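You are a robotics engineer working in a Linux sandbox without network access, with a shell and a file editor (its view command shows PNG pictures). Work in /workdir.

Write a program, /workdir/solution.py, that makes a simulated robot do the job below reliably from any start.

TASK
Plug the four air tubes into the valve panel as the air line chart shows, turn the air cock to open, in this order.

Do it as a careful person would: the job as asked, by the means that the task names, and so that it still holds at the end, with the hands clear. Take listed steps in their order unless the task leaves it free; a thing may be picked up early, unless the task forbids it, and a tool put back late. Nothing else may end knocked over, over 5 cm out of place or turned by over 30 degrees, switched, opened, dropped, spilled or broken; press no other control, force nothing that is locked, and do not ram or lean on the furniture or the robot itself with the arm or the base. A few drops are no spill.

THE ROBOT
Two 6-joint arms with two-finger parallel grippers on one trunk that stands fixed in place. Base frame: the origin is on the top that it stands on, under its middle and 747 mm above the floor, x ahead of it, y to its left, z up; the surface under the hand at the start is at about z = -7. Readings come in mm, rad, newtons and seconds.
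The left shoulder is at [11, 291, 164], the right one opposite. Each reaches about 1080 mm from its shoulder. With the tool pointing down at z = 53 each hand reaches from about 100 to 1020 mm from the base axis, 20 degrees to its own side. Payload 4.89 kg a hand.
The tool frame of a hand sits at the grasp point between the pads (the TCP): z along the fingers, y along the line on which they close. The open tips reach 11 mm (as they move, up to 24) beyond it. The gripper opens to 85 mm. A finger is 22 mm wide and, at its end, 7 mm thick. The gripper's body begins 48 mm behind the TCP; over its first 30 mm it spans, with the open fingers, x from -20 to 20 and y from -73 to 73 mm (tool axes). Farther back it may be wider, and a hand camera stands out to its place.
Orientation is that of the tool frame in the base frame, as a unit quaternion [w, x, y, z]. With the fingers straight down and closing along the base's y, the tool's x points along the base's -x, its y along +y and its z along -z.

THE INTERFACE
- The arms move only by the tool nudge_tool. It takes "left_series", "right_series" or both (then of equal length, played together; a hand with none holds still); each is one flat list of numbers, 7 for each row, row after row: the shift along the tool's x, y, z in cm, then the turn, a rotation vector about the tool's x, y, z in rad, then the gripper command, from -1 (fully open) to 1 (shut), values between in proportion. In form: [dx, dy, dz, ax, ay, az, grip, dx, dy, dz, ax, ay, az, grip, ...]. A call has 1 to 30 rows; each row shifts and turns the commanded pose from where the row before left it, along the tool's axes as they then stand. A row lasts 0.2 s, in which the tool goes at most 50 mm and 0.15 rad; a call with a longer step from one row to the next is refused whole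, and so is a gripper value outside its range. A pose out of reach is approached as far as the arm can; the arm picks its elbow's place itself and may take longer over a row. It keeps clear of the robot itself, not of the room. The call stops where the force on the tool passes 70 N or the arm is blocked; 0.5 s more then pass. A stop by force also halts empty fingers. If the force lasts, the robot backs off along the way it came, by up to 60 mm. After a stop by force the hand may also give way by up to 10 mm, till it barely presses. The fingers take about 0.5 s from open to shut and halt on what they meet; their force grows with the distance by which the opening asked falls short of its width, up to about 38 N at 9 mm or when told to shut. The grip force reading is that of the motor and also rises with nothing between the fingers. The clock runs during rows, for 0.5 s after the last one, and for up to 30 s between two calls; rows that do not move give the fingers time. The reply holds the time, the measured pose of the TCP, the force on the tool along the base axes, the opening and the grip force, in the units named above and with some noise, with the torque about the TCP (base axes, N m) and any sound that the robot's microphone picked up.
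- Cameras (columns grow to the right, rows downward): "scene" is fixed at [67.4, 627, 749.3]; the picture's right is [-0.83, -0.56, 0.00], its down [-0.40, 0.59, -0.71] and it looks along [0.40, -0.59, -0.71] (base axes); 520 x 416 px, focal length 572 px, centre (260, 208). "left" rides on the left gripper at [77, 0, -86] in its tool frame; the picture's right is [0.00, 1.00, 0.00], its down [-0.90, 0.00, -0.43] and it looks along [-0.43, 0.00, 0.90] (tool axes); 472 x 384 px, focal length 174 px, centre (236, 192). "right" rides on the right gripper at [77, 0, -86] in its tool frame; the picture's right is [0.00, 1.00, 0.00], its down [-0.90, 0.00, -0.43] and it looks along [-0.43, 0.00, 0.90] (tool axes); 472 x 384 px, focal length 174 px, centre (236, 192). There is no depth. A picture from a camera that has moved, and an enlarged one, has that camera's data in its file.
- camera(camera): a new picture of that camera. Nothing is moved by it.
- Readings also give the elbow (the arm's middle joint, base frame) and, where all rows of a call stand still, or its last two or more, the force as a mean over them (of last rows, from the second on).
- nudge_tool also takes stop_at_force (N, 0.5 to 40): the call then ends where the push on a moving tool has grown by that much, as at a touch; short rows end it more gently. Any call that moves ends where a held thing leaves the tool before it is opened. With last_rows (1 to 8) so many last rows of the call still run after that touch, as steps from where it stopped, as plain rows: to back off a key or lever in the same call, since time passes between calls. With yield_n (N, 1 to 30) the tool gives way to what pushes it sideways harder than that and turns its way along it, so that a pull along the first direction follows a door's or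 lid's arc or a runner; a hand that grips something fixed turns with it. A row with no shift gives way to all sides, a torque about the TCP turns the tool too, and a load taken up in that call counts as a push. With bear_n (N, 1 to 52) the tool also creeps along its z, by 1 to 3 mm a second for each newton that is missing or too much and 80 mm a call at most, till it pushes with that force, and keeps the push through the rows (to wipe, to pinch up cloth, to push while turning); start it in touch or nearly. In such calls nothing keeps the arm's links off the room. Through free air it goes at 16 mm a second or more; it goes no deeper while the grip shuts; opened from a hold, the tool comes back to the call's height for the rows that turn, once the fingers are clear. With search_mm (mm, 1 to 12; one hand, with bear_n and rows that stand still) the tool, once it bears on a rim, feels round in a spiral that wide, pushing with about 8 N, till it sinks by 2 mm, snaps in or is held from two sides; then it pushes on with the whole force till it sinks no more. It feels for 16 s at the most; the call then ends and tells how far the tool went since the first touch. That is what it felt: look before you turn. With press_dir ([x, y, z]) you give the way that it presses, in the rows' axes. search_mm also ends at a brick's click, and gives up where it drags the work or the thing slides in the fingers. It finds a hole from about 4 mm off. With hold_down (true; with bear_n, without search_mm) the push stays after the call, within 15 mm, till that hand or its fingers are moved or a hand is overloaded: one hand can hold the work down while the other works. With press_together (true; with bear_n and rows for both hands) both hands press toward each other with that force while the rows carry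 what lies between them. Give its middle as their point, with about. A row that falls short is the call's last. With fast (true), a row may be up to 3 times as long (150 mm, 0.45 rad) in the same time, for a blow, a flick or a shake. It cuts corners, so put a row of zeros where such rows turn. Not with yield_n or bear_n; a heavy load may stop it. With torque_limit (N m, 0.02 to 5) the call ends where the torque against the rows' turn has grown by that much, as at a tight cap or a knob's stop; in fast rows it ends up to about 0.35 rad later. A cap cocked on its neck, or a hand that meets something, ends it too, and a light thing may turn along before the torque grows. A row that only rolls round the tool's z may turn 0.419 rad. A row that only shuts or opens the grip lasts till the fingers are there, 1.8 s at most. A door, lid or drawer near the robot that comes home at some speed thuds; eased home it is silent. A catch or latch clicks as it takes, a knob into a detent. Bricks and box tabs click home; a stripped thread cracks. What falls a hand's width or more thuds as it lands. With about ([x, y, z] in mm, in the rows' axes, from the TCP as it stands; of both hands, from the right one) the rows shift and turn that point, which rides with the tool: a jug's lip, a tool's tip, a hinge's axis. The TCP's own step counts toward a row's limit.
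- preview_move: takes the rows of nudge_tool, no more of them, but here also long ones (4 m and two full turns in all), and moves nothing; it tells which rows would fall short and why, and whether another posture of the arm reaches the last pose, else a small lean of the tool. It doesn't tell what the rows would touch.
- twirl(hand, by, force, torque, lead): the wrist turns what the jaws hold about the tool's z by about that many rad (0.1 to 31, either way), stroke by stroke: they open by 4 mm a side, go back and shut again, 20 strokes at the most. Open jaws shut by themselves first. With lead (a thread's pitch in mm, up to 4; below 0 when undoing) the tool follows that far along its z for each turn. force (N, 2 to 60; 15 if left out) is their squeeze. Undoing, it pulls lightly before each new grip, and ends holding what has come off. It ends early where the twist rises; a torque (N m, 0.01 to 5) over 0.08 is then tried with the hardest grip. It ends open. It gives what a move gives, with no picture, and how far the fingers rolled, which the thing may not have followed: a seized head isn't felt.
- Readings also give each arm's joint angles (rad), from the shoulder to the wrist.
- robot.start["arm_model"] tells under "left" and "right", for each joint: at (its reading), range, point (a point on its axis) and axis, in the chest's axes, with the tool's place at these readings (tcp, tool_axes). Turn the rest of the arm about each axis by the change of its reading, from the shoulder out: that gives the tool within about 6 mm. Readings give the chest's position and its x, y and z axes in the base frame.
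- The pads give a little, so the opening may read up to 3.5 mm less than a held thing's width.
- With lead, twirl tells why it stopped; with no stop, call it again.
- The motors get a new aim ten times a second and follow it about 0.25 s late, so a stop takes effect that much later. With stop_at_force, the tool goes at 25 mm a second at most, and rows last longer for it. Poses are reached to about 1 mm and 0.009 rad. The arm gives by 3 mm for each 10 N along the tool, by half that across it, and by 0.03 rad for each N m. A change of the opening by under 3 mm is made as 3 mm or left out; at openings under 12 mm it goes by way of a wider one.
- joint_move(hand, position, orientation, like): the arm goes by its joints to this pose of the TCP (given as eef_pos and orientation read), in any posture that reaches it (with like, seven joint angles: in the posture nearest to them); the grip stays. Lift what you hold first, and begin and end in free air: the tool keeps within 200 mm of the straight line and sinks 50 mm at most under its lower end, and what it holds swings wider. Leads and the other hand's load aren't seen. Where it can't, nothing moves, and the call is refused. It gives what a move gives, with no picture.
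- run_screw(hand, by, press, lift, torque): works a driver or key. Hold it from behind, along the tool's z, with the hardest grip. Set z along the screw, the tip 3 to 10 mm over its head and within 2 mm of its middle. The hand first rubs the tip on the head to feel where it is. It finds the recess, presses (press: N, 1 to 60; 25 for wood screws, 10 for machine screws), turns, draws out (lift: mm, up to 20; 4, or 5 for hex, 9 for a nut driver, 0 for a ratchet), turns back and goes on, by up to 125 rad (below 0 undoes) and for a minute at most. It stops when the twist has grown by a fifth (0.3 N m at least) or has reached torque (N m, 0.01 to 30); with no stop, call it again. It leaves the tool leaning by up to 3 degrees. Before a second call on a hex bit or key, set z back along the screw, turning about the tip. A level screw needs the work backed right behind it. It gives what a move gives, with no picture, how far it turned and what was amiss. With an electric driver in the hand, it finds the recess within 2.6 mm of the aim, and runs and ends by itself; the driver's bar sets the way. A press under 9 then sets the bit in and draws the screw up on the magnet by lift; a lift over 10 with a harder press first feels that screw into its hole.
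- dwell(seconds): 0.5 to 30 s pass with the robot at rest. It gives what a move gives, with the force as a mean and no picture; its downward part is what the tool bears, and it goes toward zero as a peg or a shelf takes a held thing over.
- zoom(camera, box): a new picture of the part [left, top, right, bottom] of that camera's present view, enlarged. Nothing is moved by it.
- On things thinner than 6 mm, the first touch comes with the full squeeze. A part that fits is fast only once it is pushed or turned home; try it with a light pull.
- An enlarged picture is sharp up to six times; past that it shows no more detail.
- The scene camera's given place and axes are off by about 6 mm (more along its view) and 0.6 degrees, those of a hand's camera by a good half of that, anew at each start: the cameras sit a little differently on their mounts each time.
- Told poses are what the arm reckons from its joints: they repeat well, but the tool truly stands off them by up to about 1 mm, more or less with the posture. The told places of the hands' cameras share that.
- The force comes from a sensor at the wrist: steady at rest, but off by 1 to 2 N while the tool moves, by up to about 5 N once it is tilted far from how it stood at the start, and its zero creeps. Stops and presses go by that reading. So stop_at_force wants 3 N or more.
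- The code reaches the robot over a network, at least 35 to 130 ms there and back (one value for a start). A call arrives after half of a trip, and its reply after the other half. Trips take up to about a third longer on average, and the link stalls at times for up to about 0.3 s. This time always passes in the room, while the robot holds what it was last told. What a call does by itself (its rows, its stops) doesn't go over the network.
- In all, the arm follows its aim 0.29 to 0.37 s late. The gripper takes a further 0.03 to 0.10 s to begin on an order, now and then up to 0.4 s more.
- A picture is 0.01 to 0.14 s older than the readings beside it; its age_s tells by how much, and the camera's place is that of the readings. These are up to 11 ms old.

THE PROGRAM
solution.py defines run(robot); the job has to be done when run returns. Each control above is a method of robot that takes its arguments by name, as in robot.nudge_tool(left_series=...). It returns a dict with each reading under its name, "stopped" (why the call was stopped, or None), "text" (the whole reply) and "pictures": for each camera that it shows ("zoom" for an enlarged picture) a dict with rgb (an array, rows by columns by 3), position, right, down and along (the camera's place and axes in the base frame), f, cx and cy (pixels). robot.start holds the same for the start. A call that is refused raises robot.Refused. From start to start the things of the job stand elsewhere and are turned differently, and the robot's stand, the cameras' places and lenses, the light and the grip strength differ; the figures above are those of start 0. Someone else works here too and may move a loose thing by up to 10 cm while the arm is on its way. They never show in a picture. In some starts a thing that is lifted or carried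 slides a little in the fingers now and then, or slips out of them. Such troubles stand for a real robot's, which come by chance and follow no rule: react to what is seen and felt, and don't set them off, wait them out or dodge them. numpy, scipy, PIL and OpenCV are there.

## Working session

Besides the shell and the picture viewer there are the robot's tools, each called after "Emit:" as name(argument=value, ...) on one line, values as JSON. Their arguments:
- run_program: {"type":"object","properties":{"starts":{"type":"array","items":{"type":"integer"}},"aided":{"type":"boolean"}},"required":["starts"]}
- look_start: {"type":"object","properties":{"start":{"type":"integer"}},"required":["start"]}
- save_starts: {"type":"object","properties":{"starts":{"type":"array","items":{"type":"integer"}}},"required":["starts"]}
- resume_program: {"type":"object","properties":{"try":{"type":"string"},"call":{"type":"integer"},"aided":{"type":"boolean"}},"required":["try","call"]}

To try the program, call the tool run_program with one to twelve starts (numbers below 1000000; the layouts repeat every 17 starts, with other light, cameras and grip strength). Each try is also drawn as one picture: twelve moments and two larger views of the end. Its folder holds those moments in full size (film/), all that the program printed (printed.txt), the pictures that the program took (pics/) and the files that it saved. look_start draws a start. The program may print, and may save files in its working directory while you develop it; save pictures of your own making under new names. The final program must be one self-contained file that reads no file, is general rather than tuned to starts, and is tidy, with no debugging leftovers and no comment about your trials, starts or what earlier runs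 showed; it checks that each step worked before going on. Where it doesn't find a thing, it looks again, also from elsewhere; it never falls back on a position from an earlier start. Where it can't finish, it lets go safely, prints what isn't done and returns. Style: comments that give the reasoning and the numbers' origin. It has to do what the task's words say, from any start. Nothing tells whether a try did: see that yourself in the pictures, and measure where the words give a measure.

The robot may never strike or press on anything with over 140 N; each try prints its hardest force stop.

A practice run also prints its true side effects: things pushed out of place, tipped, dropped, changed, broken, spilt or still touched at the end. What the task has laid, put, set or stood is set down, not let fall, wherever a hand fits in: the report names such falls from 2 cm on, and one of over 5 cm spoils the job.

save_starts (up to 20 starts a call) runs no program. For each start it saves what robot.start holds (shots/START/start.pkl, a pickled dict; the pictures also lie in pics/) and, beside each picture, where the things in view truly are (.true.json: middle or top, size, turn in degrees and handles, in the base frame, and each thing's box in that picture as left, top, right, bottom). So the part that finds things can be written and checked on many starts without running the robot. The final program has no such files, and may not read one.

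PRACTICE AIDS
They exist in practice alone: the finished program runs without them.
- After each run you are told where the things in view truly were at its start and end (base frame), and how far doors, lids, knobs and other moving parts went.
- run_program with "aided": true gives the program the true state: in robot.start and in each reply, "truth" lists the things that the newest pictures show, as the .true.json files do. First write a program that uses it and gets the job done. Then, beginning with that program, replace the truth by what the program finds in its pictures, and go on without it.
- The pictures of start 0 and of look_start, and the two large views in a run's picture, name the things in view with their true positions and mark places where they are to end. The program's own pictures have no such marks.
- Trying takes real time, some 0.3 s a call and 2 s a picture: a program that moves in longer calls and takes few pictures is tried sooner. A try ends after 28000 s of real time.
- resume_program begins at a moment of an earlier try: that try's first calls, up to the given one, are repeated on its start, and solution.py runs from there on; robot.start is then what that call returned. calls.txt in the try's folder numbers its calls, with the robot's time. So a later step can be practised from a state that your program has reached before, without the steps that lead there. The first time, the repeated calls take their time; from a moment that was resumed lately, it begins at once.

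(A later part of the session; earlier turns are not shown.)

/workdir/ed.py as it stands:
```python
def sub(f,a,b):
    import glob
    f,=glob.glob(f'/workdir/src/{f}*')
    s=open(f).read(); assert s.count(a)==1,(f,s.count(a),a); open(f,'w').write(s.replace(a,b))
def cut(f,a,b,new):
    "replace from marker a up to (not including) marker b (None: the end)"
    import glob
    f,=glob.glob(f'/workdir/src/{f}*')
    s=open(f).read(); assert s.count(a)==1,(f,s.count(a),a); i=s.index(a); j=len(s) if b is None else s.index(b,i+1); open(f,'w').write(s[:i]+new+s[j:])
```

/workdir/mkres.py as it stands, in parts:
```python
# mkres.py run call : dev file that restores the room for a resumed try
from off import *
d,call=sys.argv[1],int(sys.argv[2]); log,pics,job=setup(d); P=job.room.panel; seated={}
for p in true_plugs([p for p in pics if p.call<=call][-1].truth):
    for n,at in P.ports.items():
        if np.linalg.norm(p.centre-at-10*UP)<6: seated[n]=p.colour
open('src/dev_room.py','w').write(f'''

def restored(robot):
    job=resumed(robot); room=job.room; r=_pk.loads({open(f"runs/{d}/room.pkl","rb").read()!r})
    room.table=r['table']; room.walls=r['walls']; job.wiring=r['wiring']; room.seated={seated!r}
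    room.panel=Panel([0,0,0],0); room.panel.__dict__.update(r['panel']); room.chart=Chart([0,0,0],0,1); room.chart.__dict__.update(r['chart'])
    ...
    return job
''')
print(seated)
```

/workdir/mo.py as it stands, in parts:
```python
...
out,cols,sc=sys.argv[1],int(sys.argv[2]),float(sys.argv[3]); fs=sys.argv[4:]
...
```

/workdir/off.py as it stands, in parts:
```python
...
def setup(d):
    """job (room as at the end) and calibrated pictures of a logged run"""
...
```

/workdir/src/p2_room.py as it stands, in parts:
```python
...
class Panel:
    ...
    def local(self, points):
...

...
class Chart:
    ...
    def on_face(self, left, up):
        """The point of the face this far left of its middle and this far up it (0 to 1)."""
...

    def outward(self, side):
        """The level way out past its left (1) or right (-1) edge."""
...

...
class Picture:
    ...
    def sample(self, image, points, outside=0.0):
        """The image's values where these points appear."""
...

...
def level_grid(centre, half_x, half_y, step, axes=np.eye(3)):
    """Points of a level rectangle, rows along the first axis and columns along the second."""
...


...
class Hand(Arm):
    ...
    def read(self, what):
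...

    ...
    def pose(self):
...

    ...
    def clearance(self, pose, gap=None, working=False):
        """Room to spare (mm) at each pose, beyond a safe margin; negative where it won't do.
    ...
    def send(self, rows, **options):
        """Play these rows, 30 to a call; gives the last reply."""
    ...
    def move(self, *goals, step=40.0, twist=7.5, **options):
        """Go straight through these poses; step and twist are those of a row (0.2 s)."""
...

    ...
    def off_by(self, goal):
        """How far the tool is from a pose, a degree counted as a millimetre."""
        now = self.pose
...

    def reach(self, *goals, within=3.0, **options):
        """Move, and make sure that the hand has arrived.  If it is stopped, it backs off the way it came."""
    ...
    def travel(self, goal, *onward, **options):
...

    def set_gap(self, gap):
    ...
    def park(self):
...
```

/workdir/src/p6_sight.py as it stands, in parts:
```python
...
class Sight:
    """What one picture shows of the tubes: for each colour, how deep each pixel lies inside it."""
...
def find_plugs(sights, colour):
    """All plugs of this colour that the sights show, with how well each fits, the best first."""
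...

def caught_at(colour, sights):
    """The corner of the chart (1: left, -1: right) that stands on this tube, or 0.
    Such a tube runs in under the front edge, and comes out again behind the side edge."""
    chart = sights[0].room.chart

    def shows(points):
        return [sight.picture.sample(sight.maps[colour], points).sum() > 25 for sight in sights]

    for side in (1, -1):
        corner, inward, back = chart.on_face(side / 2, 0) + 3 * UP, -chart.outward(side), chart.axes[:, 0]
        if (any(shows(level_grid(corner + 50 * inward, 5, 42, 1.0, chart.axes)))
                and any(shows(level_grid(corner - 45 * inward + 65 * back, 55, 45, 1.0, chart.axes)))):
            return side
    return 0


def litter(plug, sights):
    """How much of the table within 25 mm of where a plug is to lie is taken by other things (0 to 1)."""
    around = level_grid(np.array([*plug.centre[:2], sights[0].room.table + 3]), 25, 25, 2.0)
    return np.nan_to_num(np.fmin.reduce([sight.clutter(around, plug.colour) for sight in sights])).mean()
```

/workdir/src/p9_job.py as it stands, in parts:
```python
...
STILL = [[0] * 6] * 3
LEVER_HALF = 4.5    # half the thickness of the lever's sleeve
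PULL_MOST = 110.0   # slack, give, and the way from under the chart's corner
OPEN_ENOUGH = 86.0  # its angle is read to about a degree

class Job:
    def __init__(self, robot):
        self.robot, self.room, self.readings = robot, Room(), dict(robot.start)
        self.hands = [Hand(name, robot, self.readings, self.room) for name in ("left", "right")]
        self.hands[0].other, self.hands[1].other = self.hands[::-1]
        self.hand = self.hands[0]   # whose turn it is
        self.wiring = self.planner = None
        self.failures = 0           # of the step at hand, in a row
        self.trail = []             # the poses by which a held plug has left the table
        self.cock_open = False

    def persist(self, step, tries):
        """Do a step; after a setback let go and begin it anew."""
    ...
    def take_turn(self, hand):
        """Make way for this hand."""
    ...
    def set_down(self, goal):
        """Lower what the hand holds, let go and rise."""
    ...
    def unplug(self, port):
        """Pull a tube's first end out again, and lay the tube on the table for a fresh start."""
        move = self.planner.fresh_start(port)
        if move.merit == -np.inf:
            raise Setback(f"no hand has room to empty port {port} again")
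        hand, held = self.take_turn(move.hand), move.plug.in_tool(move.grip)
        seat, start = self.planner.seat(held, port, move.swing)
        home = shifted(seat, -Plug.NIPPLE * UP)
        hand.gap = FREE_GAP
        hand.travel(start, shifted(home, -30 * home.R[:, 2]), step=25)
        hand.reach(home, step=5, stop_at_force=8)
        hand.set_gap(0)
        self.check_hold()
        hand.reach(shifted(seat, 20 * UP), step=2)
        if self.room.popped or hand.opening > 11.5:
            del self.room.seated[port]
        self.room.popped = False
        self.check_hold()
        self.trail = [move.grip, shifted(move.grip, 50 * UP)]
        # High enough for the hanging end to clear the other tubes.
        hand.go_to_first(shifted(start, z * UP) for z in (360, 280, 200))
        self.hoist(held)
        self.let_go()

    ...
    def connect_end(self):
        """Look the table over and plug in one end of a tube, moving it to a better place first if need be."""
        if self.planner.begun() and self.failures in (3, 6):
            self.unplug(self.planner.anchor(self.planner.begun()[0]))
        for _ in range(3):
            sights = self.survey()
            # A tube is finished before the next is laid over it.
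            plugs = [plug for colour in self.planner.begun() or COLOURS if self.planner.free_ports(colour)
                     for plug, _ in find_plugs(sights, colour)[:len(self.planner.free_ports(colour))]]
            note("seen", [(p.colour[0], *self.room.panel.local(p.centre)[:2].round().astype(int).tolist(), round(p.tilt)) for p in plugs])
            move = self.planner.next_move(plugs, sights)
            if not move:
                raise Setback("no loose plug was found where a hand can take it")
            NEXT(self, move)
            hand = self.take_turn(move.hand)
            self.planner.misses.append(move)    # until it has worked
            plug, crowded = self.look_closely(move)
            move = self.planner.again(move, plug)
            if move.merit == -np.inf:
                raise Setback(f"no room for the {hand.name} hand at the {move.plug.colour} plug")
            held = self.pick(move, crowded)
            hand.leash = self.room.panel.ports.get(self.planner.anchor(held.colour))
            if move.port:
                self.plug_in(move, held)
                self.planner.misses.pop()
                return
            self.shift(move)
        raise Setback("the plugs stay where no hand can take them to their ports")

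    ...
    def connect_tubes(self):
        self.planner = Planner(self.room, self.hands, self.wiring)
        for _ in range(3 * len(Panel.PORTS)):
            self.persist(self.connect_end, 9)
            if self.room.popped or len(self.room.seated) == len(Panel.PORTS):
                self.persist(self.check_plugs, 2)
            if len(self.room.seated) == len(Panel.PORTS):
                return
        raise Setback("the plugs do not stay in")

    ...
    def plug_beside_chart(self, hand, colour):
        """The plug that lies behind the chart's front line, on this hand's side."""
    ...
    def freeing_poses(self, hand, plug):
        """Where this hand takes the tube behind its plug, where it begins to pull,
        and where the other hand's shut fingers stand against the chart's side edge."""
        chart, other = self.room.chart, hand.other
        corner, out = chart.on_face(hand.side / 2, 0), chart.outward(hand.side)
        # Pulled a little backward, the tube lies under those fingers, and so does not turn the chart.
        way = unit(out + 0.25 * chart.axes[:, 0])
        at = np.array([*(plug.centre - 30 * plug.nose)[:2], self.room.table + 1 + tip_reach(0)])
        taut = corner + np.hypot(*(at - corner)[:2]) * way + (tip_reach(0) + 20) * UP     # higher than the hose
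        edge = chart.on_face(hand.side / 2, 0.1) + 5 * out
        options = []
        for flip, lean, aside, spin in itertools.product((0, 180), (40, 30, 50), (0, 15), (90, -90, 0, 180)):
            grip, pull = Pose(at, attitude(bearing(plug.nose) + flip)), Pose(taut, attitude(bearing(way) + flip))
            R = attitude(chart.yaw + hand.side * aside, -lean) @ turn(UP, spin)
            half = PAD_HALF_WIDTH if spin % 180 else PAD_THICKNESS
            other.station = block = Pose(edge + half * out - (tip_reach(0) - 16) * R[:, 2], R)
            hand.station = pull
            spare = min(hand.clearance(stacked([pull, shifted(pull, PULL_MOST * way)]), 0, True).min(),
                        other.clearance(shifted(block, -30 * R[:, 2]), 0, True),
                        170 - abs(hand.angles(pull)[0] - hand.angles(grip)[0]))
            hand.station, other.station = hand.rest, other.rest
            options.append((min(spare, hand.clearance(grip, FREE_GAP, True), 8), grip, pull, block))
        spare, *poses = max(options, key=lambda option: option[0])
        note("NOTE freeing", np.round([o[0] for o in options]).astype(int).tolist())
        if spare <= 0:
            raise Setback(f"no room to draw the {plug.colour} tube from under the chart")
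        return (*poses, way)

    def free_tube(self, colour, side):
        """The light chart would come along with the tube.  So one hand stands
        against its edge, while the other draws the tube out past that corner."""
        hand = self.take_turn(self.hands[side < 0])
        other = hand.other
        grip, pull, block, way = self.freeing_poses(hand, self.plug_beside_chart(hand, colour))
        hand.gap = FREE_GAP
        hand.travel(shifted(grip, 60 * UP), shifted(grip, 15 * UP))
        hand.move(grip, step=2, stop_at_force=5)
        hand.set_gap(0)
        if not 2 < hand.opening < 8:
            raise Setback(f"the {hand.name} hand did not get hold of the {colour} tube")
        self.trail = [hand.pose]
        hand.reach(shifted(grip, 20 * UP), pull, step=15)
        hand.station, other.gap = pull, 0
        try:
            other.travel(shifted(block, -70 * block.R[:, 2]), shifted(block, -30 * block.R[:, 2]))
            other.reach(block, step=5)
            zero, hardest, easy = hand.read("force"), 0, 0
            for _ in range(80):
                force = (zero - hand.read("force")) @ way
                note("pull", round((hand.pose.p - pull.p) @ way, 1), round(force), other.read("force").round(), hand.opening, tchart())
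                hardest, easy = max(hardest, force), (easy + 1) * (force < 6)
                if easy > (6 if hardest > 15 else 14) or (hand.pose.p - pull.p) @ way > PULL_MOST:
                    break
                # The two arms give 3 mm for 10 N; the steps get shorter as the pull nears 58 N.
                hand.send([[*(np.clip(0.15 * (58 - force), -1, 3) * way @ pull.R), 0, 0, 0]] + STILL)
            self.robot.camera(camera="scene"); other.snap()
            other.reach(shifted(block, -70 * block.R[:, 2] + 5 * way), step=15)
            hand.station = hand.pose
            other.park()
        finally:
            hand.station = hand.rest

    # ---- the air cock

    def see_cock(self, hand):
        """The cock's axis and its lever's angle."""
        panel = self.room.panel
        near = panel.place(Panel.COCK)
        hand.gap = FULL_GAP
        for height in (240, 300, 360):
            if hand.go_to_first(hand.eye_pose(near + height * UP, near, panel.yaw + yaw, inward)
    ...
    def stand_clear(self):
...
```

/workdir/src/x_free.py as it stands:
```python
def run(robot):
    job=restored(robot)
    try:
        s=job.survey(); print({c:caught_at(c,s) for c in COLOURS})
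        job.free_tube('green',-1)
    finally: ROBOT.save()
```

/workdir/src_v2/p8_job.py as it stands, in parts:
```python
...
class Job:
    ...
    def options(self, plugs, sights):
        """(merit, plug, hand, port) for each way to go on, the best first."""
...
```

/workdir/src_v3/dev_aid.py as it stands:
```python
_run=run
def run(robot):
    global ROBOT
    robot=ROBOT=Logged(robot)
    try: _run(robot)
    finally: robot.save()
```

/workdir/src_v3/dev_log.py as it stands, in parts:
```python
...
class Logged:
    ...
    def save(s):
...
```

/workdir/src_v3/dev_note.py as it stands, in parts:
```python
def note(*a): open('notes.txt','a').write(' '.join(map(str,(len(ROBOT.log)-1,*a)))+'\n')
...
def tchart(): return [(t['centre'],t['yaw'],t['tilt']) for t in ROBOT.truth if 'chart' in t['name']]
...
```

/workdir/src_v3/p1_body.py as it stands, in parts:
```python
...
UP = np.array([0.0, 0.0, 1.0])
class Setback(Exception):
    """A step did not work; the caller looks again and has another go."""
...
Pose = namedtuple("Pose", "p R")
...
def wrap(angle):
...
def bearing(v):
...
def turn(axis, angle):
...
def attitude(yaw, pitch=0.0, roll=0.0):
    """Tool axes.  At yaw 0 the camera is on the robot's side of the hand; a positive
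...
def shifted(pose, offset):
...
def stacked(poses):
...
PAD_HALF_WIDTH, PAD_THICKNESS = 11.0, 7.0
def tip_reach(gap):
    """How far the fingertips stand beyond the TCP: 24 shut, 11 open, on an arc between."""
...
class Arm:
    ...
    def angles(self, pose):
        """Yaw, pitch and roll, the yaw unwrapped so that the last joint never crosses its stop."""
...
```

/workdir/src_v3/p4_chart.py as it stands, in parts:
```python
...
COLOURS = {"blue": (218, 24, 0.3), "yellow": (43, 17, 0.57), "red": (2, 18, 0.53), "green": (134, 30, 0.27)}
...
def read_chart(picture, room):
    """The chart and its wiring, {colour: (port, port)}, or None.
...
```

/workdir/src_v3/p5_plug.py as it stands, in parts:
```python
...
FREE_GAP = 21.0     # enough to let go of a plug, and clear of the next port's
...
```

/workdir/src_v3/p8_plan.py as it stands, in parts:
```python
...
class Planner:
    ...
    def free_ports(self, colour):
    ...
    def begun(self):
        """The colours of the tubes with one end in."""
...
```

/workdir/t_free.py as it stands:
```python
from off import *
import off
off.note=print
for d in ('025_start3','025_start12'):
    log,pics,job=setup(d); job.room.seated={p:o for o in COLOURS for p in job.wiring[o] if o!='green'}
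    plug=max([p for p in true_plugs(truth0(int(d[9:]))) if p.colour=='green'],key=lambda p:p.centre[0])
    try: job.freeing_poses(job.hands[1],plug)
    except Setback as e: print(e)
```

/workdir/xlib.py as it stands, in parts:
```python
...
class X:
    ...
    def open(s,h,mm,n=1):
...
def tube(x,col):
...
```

View /workdir/v/a.png

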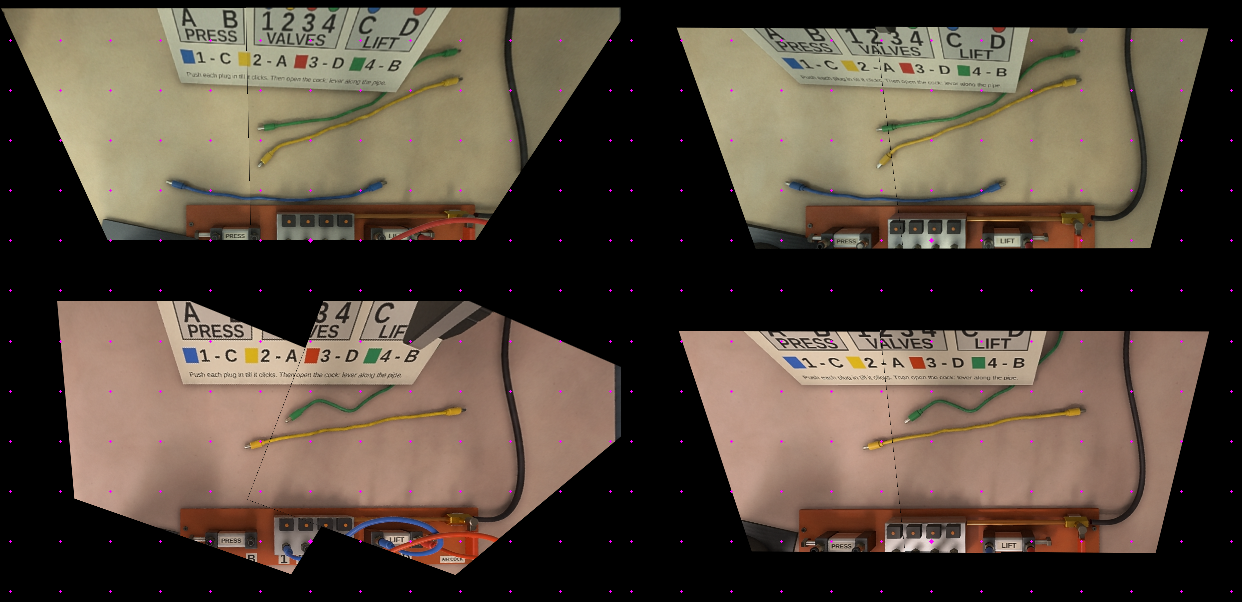

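```bash
cd /workdir && cat > e7.py <<'EOF'
from ed import *
cut('p9','        options = []\n        for flip, lean','    def free_tube','''        options = []
        for flip, lean, aside, spin in itertools.product((0, 180), (38, 30, 45), (20, 30, 40), (0, 180, 90, -90)):
            # Turned part of the way already, the hand's knuckles pass the chart's edge.
            yaw = bearing(plug.nose) + np.clip(wrap(bearing(way) - bearing(plug.nose)), -25, 25)
            grip, pull = Pose(at, attitude(yaw + flip)), Pose(taut, attitude(bearing(way) + flip))
            R = attitude(chart.yaw + hand.side * aside, -lean) @ turn(UP, spin)
            half = np.abs(out @ R[:, :2]) @ (PAD_HALF_WIDTH, PAD_THICKNESS)
            other.station = block = Pose(edge + half * out - (tip_reach(0) - 16) * R[:, 2], R)
            hand.station = pull
            spare = min(hand.clearance(stacked([pull, shifted(pull, PULL_MOST * way)]), 0, True).min(),
                        other.clearance(shifted(block, 15 * out - 30 * R[:, 2]), 0, True),
                        170 - abs(hand.angles(pull)[0] - hand.angles(grip)[0]))
            hand.station, other.station = hand.rest, other.rest
            options.append((min(spare, 4 * hand.clearance(grip, 30, True), 8), grip, pull, block))
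        spare, *poses = max(options, key=lambda option: option[0])
        note("NOTE freeing", np.round([o[0] for o in options]).astype(int).tolist())
        if spare <= 0:
            raise Setback(f"no room to draw the {plug.colour} tube from under the chart")
        return (*poses, way)

''')
EOF
python e7.py && python t_free.py
```

```text
NOTE freeing [-45, -45, -45, -45, -45, -46, -45, -45, -45, -46, -45, -45, -45, -45, -55, -55, -45, -46, -53, -53, -45, -49, -52, -52, -45, -45, -45, -45, -45, -45, -45, -45, -45, -45, -45, -45, 8, 2, 8, 6, 8, 3, 8, 8, 8, -6, 8, 8, 8, -9, 6, -4, 8, -11, 8, 8, 8, -12, 8, 8, 8, 8, 8, 8, 8, 8, 8, 8, 8, -7, 8, 8]
NOTE freeing [-61, -61, -61, -61, -61, -61, -61, -61, -61, -61, -61, -61, -61, -61, -66, -66, -61, -61, -68, -68, -61, -61, -70, -70, -61, -61, -61, -61, -61, -61, -61, -61, -61, -61, -61, -61, -2, -20, -5, -12, 6, -19, -6, -6, 8, -26, -6, -6, -8, -31, -16, -23, 1, -33, -14, -14, 8, -34, -13, -13, 2, -8, 0, -3, 8, -6, 0, 0, 8, -26, -1, -1]
```

```bash
cd /workdir && cat > e7.py <<'EOF'
from ed import *
sub('p9','''        hand.gap = FREE_GAP
        hand.travel(shifted(grip, 60 * UP), shifted(grip, 15 * UP))''','''        hand.gap = 30
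        hand.travel(shifted(grip, 60 * UP + 20 * way), shifted(grip, 15 * UP))''')
sub('p9','''            other.travel(shifted(block, -70 * block.R[:, 2]), shifted(block, -30 * block.R[:, 2]))
            other.reach(block, step=5)''','''            other.travel(shifted(block, 10 * way - 70 * block.R[:, 2]), shifted(block, 10 * way - 30 * block.R[:, 2]))
            other.reach(shifted(block, 10 * way), block, step=5)''')
EOF
python e7.py && ./build.sh src/dev_log.py src/dev_note.py src/dev_resume.py src/dev_room.py src/x_free.py; cat src/dev_log.py; sed -n 115,125p runs/025_start12/calls.txt | cut -c1-150
```

```text
# ---- development only: log every call and reply
import pickle as _pk, time as _time, traceback as _tb
class Logged:
    def __init__(s, robot):
        s._r = robot; s.start = robot.start; s.Refused = robot.Refused; s.log = [('start', {}, robot.start)]; s.t0 = _time.time(); s.truth = robot.start.get('truth')
    def __getattr__(s, name):
        f = getattr(s._r, name)
        def call(**k):
            r = f(**k); s.log.append((name, k, r))
            if r.get('truth') is not None: s.truth = r['truth']
            return r
        return call
    def save(s):
        for _,_,r in s.log:
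            for p in r.get('pictures',{}).values():
                if p['rgb'].ndim==3: p['rgb']=cv2.imencode('.webp',p['rgb'],[cv2.IMWRITE_WEBP_QUALITY,101])[1].ravel()
        job=JOB[0]; room=job.room; P=room.panel; C=room.chart
        _pk.dump(dict(table=room.table,walls=room.walls,panel=P and P.__dict__,chart=C and C.__dict__,mounts=[h.mount for h in job.hands],rests=[tuple(h.rest) for h in job.hands],wiring=job.wiring),open('room.pkl','wb'))
        _pk.dump(s.log, open('log.pkl', 'wb')); print('real time', round(_time.time() - s.t0), 'cpu', round(_time.process_time()))
JOB=[]; _init=Job.__init__
def _i(s,r): _init(s,r); JOB.append(s)
Job.__init__=_i
115 167.1 s zoom
116 167.2 s preview_move
117 169.2 s nudge_tool
118 169.3 s zoom
119 169.4 s zoom
120 176.7 s preview_move
121 180.6 s nudge_tool
122 180.7 s zoom
123 180.9 s preview_move
124 183.6 s nudge_tool
125 183.7 s zoom
```

Emit:
resume_program(try="025_start12", call=119, aided=true)

```text
start 12: the program ran to its end; ended at 251 s after 62 calls; force stops 0; side effects: green tube is still touched; picture: runs/026_start12/film.png
truly, at the start (base frame, mm): blue air tube middle [272.0, 190.0, -4.0]; blue air plug middle [256.0, 389.0, -1.0], turned -5.0 degrees; blue air plug middle [332.0, 1.0, -1.0], turned -146.0 degrees; yellow air tube middle [456.0, 67.0, -4.0]; yellow air plug middle [338.0, 227.0, -1.0], turned -122.0 degrees; yellow air plug middle [562.0, -102.0, -1.0], turned 25.0 degrees; red air tube middle [385.0, 172.0, -1.0]; red air plug middle [367.0, 372.0, -1.0], turned 7.0 degrees; red air plug middle [392.0, -29.0, -1.0], turned 179.0 degrees; green air tube middle [497.0, 64.0, -1.0]; green air plug middle [402.0, 236.0, -1.0], turned -161.0 degrees; green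 air plug middle [618.0, -89.0, 0.0], turned -70.0 degrees; air cock middle [276.0, -156.0, 36.0], turned to 0.0 degrees (shut 0.0, open 90.0); air line chart middle [583.0, 226.0, 127.0], turned -81.0 degrees
truly, at the end (base frame, mm): blue air tube middle [272.0, 190.0, -4.0]; blue air plug middle [256.0, 389.0, -1.0], turned -5.0 degrees; yellow air tube middle [455.0, 67.0, -4.0]; yellow air plug middle [338.0, 227.0, -1.0], turned -122.0 degrees; yellow air plug middle [563.0, -102.0, -1.0], turned 26.0 degrees; green air tube middle [523.0, -26.0, 4.0]; green air plug middle [612.0, -200.0, 19.0], turned -149.0 degrees; air line chart middle [589.0, 229.0, 126.0], turned -78.0 degrees
truly, parts that move: air cock turns from 0 (shut) to 90 (open) degrees: 0 at the start, 0 to 0 on the way, 0 at the end
{'blue': 0, 'yellow': 0, 'red': 0, 'green': 0}
real time 154 cpu 3
```

```bash
cd /workdir && cut -c1-170 runs/026_start12/notes.txt; ls runs/026_start12/pics | tail -4; cat mo.py
```

```text
16 NOTE beside [ 378. -283.  -45.] err 1.2 dz 0.1 ang 9
16 NOTE freeing [-62, -62, -62, -62, -62, -62, -62, -62, -62, -62, -62, -62, -62, -62, -66, -66, -62, -62, -68, -68, -62, -62, -70, -70, -62, -62, -62, -62, -62, -62, -62
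25 pull -2.3 0 [  2. -12.   9.] 4.3 [([586.0, 225.0, 126.0], -80.0, 0)]
26 pull -1.0 5 [  2. -14.   9.] 4.3 [([586.0, 225.0, 126.0], -80.0, 0)]
27 pull 1.4 8 [  3. -15.   9.] 4.3 [([587.0, 224.0, 126.0], -79.0, 0)]
28 pull 3.7 9 [  3. -18.   9.] 4.3 [([588.0, 223.0, 126.0], -79.0, 0)]
29 pull 6.2 11 [  4. -18.   9.] 4.3 [([588.0, 223.0, 126.0], -79.0, 0)]
30 pull 9.0 12 [  4. -20.   9.] 4.3 [([589.0, 222.0, 126.0], -79.0, 0)]
31 pull 11.2 14 [  4. -21.  10.] 4.3 [([589.0, 221.0, 126.0], -79.0, 0)]
32 pull 14.7 12 [  3. -19.  11.] 4.3 [([589.0, 222.0, 127.0], -79.0, 0)]
33 pull 17.5 12 [  3. -20.  10.] 4.3 [([588.0, 222.0, 127.0], -78.0, 0)]
34 pull 20.5 12 [  4. -19.  10.] 4.3 [([588.0, 222.0, 127.0], -78.0, 0)]
35 pull 23.9 12 [  4. -19.   9.] 4.3 [([588.0, 222.0, 126.0], -78.0, 0)]
36 pull 26.9 13 [  5. -21.   9.] 4.3 [([588.0, 222.0, 126.0], -78.0, 0)]
37 pull 30.3 11 [  4. -20.   9.] 4.3 [([588.0, 222.0, 126.0], -78.0, 0)]
38 pull 33.3 10 [  4. -17.   9.] 4.3 [([589.0, 223.0, 127.0], -78.0, 0)]
39 pull 36.7 11 [  6. -19.   6.] 4.3 [([589.0, 223.0, 127.0], -78.0, 0)]
40 pull 41.2 5 [  1. -14.   8.] 4.3 [([588.0, 224.0, 126.0], -78.0, 0)]
41 pull 48.6 -7 [-1. -3.  3.] 4.3 [([589.0, 229.0, 126.0], -78.0, 0)]
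42 pull 51.3 -6 [ 0. -3.  2.] 4.3 [([589.0, 229.0, 126.0], -78.0, 0)]
43 pull 54.3 -6 [ 0. -2.  3.] 4.3 [([589.0, 229.0, 126.0], -78.0, 0)]
44 pull 56.9 -6 [-0. -2.  2.] 4.3 [([589.0, 229.0, 126.0], -78.0, 0)]
45 pull 60.5 -6 [-0. -2.  2.] 4.3 [([589.0, 229.0, 126.0], -78.0, 0)]
46 pull 63.4 -7 [ 0. -2.  2.] 4.3 [([589.0, 229.0, 126.0], -78.0, 0)]
47 pull 66.3 -6 [-0. -2.  2.] 4.3 [([589.0, 229.0, 126.0], -78.0, 0)]
48 pull 69.2 -6 [ 0. -2.  3.] 4.3 [([589.0, 229.0, 126.0], -78.0, 0)]
49 pull 71.9 -7 [ 0. -3.  3.] 4.3 [([589.0, 229.0, 126.0], -78.0, 0)]
50 pull 75.7 -7 [ 0. -2.  2.] 4.3 [([589.0, 229.0, 126.0], -78.0, 0)]
51 pull 78.5 -7 [ 0. -2.  2.] 4.3 [([589.0, 229.0, 126.0], -78.0, 0)]
52 pull 81.3 -6 [-0. -2.  2.] 4.3 [([589.0, 229.0, 126.0], -78.0, 0)]
53 pull 84.1 -6 [ 0. -2.  2.] 4.3 [([589.0, 229.0, 126.0], -78.0, 0)]
54 pull 87.6 -7 [ 0. -2.  2.] 4.3 [([589.0, 229.0, 126.0], -78.0, 0)]
207_scene.json
207_scene.png
208_left.json
208_left.png
import sys,cv2,numpy as np
# mo.py out cols scale files...
out,cols,sc=sys.argv[1],int(sys.argv[2]),float(sys.argv[3]); fs=sys.argv[4:]
W,H=int(472*sc),int(384*sc); ims=[]
for f in fs:
    i=cv2.imread(f); k=min(W/i.shape[1],H/i.shape[0]); i=cv2.resize(i,(int(i.shape[1]*k),int(i.shape[0]*k)),interpolation=cv2.INTER_CUBIC if k>1 else cv2.INTER_AREA)
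    c=np.zeros((H,W,3),np.uint8); c[:i.shape[0],:i.shape[1]]=i
    cv2.putText(c,f.split('/')[-1][:-4],(4,14),0,.45,(255,0,255),1); ims.append(c)
while len(ims)%cols: ims.append(ims[0]*0)
cv2.imwrite(out,np.vstack([np.hstack(ims[i:i+cols]) for i in range(0,len(ims),cols)]))
```

View /workdir/runs/026_start12/film.png

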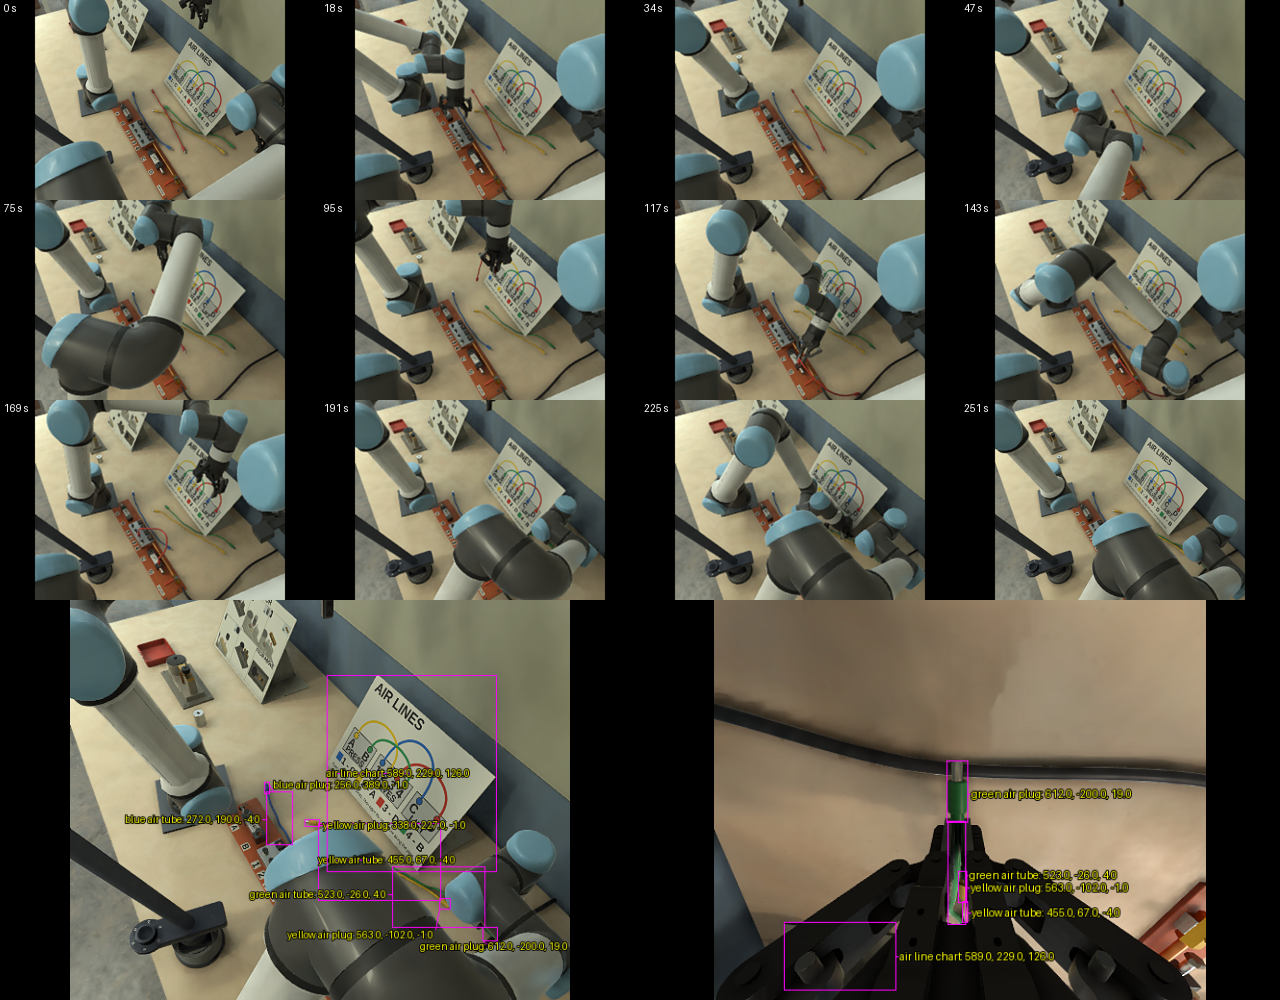

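```bash
cd /workdir && python mo.py v/a.png 2 1.5 runs/026_start12/pics/207_scene.png runs/026_start12/pics/208_left.png; cat > t_caught.py <<'EOF'
from off import *
import os
for d in sorted(glob.glob('runs/02[1-5]_start*'),key=lambda d:int(d.split('start')[-1])%17):
    if not os.path.exists(d+'/notes.txt'): continue
    log,pics,job=setup(d); chart=job.room.chart
    k=[i for i,p in enumerate(pics)]
    calls=[int(l.split()[0]) for l in open(d+'/notes.txt') if ' seen ' in l][:1]
    for call in calls:
        ps=[p for p in pics if p.call<=call]
        for p in ps[::-1][4:]:
            f=read_chart(p,job.room)
            if f: chart=job.room.chart=f[0]; break
        S=[Sight(p,job.room) for p in ps[-4:]]; out=[]
        for c in COLOURS:
            for side in (1,-1):
                corner,inward,back=chart.on_face(side/2,0)+3*UP,-chart.outward(side),chart.axes[:,0]
                v=[max(round(s.picture.sample(s.maps[c],g).sum()) for s in S) for g in (level_grid(corner+50*inward-5*back,10,42,1.0,chart.axes),level_grid(corner-45*inward+65*back,55,45,1.0,chart.axes))]
                if max(v)>5: out.append((c,side,v))
        print(d,job.room.panel.local(chart.origin).round(),{c:caught_at(c,S) for c in COLOURS if caught_at(c,S)},out,flush=True)
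EOF
python t_caught.py
```

```text
runs/022_start0 [309.  56. -52.] {} []
runs/024_start18 [314. -27. -52.] {} [('green', 1, [109, 0])]
runs/023_start1 [314. -25. -52.] {} [('green', 1, [60, 0])]
runs/022_start2 [298.  26. -52.] {} []
runs/025_start3 [312.  27. -52.] {'green': -1} [('green', -1, [135, 378])]
runs/022_start4 [317.  62. -52.] {} []
runs/022_start5 [301.  29. -52.] {} [('green', -1, [423, 0])]
runs/024_start6 [324. -42. -52.] {} []
runs/021_start7 [290. -20. -52.] {} [('green', -1, [103, 181])]
runs/022_start8 [305.  36. -52.] {} [('red', -1, [61, 480])]
runs/023_start9 [288.   8. -52.] {} [('green', 1, [231, 0])]
runs/024_start9 [289.   8. -52.] {} [('green', 1, [207, 0])]
runs/021_start10 [ 322. -103.  -52.] {} []
runs/024_start11 [298.  21. -52.] {} []
runs/025_start12 [312.  47. -52.] {'green': -1} [('yellow', -1, [0, 213]), ('green', -1, [92, 523])]
runs/022_start13 [347.  51. -52.] {} []
runs/021_start13 [346.  50. -52.] {} []
runs/023_start14 [315. -11. -52.] {} []
runs/024_start14 [314. -11. -52.] {} []
runs/021_start15 [296. -35. -52.] {} []
runs/024_start16 [318. -31. -52.] {} []
runs/023_start16 [319. -32. -52.] {} []
```

View /workdir/v/a.png

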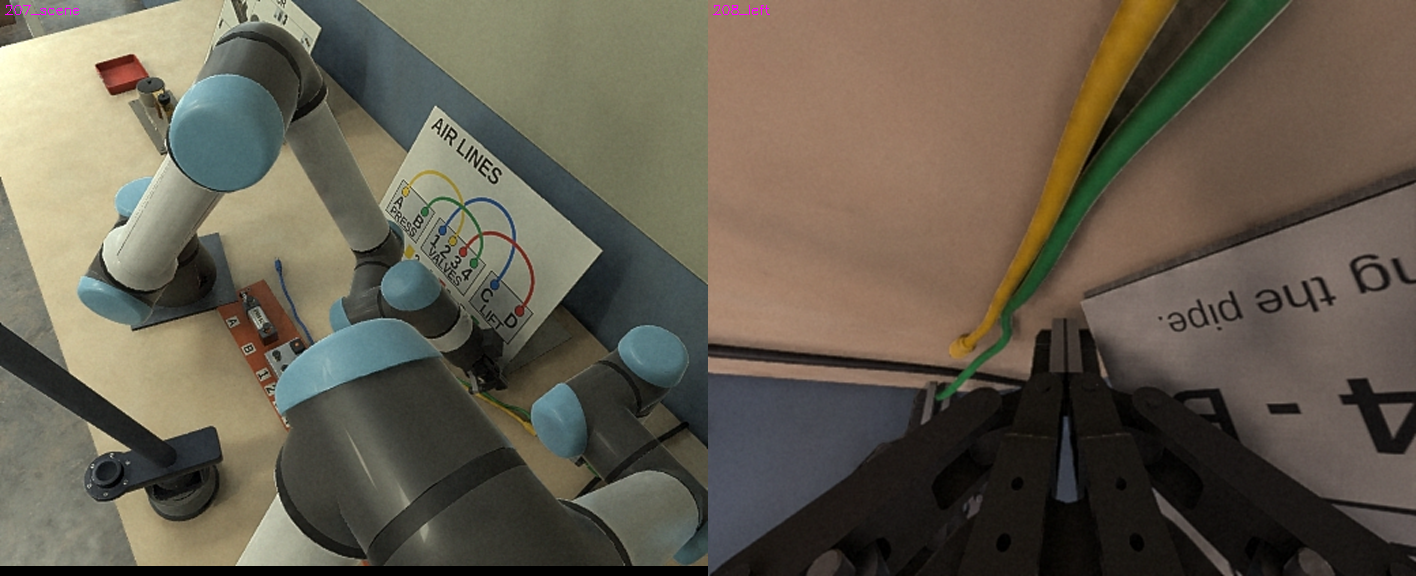

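```bash
cd /workdir && cat > t_caught.py <<'EOF'
from off import *
import os
for d in sorted(glob.glob('runs/0[12][0-9]_start*'),key=lambda d:int(d.split('start')[-1])%17):
    if not os.path.exists(d+'/notes.txt') or not os.path.exists(d+'/room.pkl') or int(d.split('start')[-1])%17 not in (3,12,7,8,5): continue
    try: log,pics,job=setup(d)
    except Exception as e: continue
    chart=job.room.chart
    calls=[int(l.split()[0]) for l in open(d+'/notes.txt') if ' seen ' in l][:7] or [10]
    for p in [p for p in pics if p.call<=calls[0]][::-1][4:]:
        f=read_chart(p,job.room)
        if f: chart=job.room.chart=f[0]; break
    print(d)
    for call in calls:
        ps=[p for p in pics if p.call<=call]
        S=[Sight(p,job.room) for p in ps[-4:]]; out=[]
        for c in COLOURS:
            for side in (1,-1):
                corner,inward,back=chart.on_face(side/2,0)+3*UP,-chart.outward(side),chart.axes[:,0]
                v=[max(round(s.picture.sample(s.maps[c],g).sum()) for s in S) for g in (level_grid(corner+50*inward-7*back,12,42,1.0,chart.axes),level_grid(corner-45*inward+65*back,55,45,1.0,chart.axes),level_grid(corner-17*back-3*inward,20,7,1.0,chart.axes))]
                if v[1]>5: out.append((c,side,v))
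        print('   ',call,out,flush=True)
EOF
python t_caught.py
```

```text
runs/025_start3
    60 [('green', -1, [172, 378, 0])]
    95 [('green', -1, [120, 277, 0])]
    121 [('green', -1, [115, 298, 0])]
    153 [('green', -1, [129, 295, 0])]
    180 [('green', -1, [174, 384, 0])]
runs/022_start5
    58 []
    89 []
    93 []
    101 []
    109 []
    140 []
    166 []
runs/021_start7
    54 [('green', -1, [163, 181, 98])]
    85 [('green', -1, [161, 188, 99])]
    113 [('green', -1, [163, 185, 110])]
    158 [('green', -1, [149, 179, 96])]
    189 [('green', -1, [151, 181, 100])]
    213 [('green', -1, [170, 191, 102])]
    244 [('green', -1, [149, 150, 106])]
runs/022_start8
    58 [('red', -1, [127, 480, 111])]
    92 [('red', -1, [171, 559, 122])]
    122 [('red', -1, [175, 585, 126])]
    130 [('red', -1, [179, 588, 115])]
    161 [('red', -1, [133, 485, 109])]
    196 []
    223 []
runs/025_start12
    60 [('yellow', -1, [0, 213, 99]), ('green', -1, [120, 523, 0])]
    94 [('yellow', -1, [0, 188, 104]), ('green', -1, [100, 490, 0])]
    119 [('yellow', -1, [0, 179, 102]), ('green', -1, [101, 488, 0])]
runs/026_start12
    10 [('yellow', -1, [0, 178, 107]), ('green', -1, [95, 478, 0])]
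```

```bash
cd /workdir && cat > e7.py <<'EOF'
from ed import *
cut('p6','def caught_at','def litter','''def caught_at(colour, sights):
    """The corner of the chart (1: left, -1: right) that stands on this tube, or 0.  Such a tube
    runs up to the front edge and shows again behind the side edge, but not in front of the corner."""
    chart = sights[0].room.chart

    def shows(centre, half_deep, half_wide):
        points = level_grid(centre, half_deep, half_wide, 1.0, chart.axes)
        return any(sight.picture.sample(sight.maps[colour], points).sum() > 30 for sight in sights)    # mm2

    for side in (1, -1):
        corner, out, back = chart.on_face(side / 2, 0) + 3 * UP, chart.outward(side), chart.axes[:, 0]
        if (shows(corner - 50 * out - 7 * back, 12, 42) and shows(corner + 45 * out + 65 * back, 55, 45)
                and not shows(corner + 3 * out - 22 * back, 25, 7)):
            return side
    return 0


''')
cut('p9','    def free_tube','    # ---- the air cock','''    def draw(self, way, unloaded):
        """Pull the held tube this way, with at most PULL_FORCE over the unloaded reading."""
        hand, start = self.hand, self.hand.pose
        for _ in range(50):
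            force = (unloaded - hand.read("force")) @ way
            note("pull", round((hand.pose.p - start.p) @ way, 1), round(force), hand.other.read("force").round(), hand.opening, tchart())
            if (hand.pose.p - start.p) @ way > PULL_LENGTH and force < 8:
                return
            # The two arms give 0.3 mm a newton, so each step halves what is left to that force.
            step = np.clip(0.15 * (PULL_FORCE - force), -1, min(6, PULL_LENGTH + 2 - (hand.pose.p - start.p) @ way))
            hand.send([[*(step * way @ start.R), 0, 0, 0]] + STILL)
        hand.move(start, step=5)
        raise Setback("a tube stays caught under the chart")

    def free_tube(self, colour, side):
        """The light chart would come along with the tube.  So one hand stands against its edge,
        while the other draws the tube out past that corner, and then lays it on the open table."""
        hand = self.take_turn(self.hands[side < 0])
        other = hand.other
        grip, pull, block, way = self.freeing_poses(hand, self.plug_beside_chart(hand, colour))
        hand.gap = TUBE_GAP
        hand.travel(shifted(grip, 60 * UP + 20 * way), shifted(grip, 15 * UP))
        unloaded = hand.read("force")
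        hand.move(grip, step=2, stop_at_force=5)
        hand.set_gap(0)
        self.trail = [hand.pose]
        if not 2 < hand.opening < 8:
            raise Setback(f"the {hand.name} hand did not get hold of the {colour} tube")
        hand.reach(shifted(grip, 20 * UP), pull, step=15)
        hand.station, other.gap = pull, 0
        above, beside = (shifted(block, 10 * way - back * block.R[:, 2]) for back in (70, 0))
        try:
            other.travel(above)
            other.reach(beside, block, step=6)
            self.draw(way, unloaded)
        finally:
            if other.off_by(block) < 60:
                other.move(beside, above, step=15)
            other.park()
        hand.station = hand.rest
        place = Pose(np.array([*self.room.panel.place((200, 250 * side, 0))[:2], grip.p[2]]), pull.R)
        hand.travel(shifted(place, 60 * UP), step=25)
        self.set_down(place)

''')
sub('p9','PULL_MOST = 110.0   # slack, give, and the way from under the chart\'s corner\n','''TUBE_GAP = 30.0     # room for a tube that runs aslant between the fingers
PULL_LENGTH = 100.0     # a caught tube's slack, the arms' give, and the way from under the chart's corner
PULL_FORCE = 58.0       # safely short of the 70 at which the robot stops
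''')
sub('p9','shifted(pull, PULL_MOST * way)','shifted(pull, PULL_LENGTH * way)')
sub('p9','hand.clearance(grip, 30, True)','hand.clearance(grip, TUBE_GAP, True)')
sub('p9','''        hand = self.hand
        if hand.gap == 0 and hand.opening > 3 and self.trail:''','''        hand = self.hand
        hand.station = hand.rest
        if hand.gap == 0 and hand.opening > 3 and self.trail:''')
sub('p9','''            # A tube is finished before the next is laid over it.
            plugs = [plug for colour in self.planner.begun() or COLOURS if self.planner.free_ports(colour)
                     for plug, _ in find_plugs(sights, colour)[:len(self.planner.free_ports(colour))]]
''','''            # A tube is finished before the next is laid over it, and one that is caught comes last.
            colours = [colour for colour in self.planner.begun() or COLOURS if self.planner.free_ports(colour)]
            corners = {colour: not self.planner.begun() and caught_at(colour, sights) for colour in colours}
            if all(corners.values()):
                self.free_tube(*corners.popitem())
                continue
            plugs = [plug for colour in colours if not corners[colour]
                     for plug, _ in find_plugs(sights, colour)[:len(self.planner.free_ports(colour))]]
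''')
sub('p9','''        note("NOTE freeing", np.round([o[0] for o in options]).astype(int).tolist())''','''        note("NOTE freeing", sum(o[0] > 0 for o in options), round(spare))''')
sub('p9','''                self.persist(self.check_plugs, 2)
''','''                self.persist(self.check_plugs, 4)
''')
EOF
python e7.py && python mkres.py 025_start3 180 && cat > src/x_go.py <<'EOF'
def run(robot):
    job=restored(robot)
    try:
        job.connect_tubes(); job.persist(job.open_cock, 4); job.stand_clear()
    finally: ROBOT.save()
EOF
./build.sh src/dev_log.py src/dev_note.py src/dev_aid.py
```

```text
{'1': 'blue', 'C': 'blue', '3': 'red', 'D': 'red'}
```

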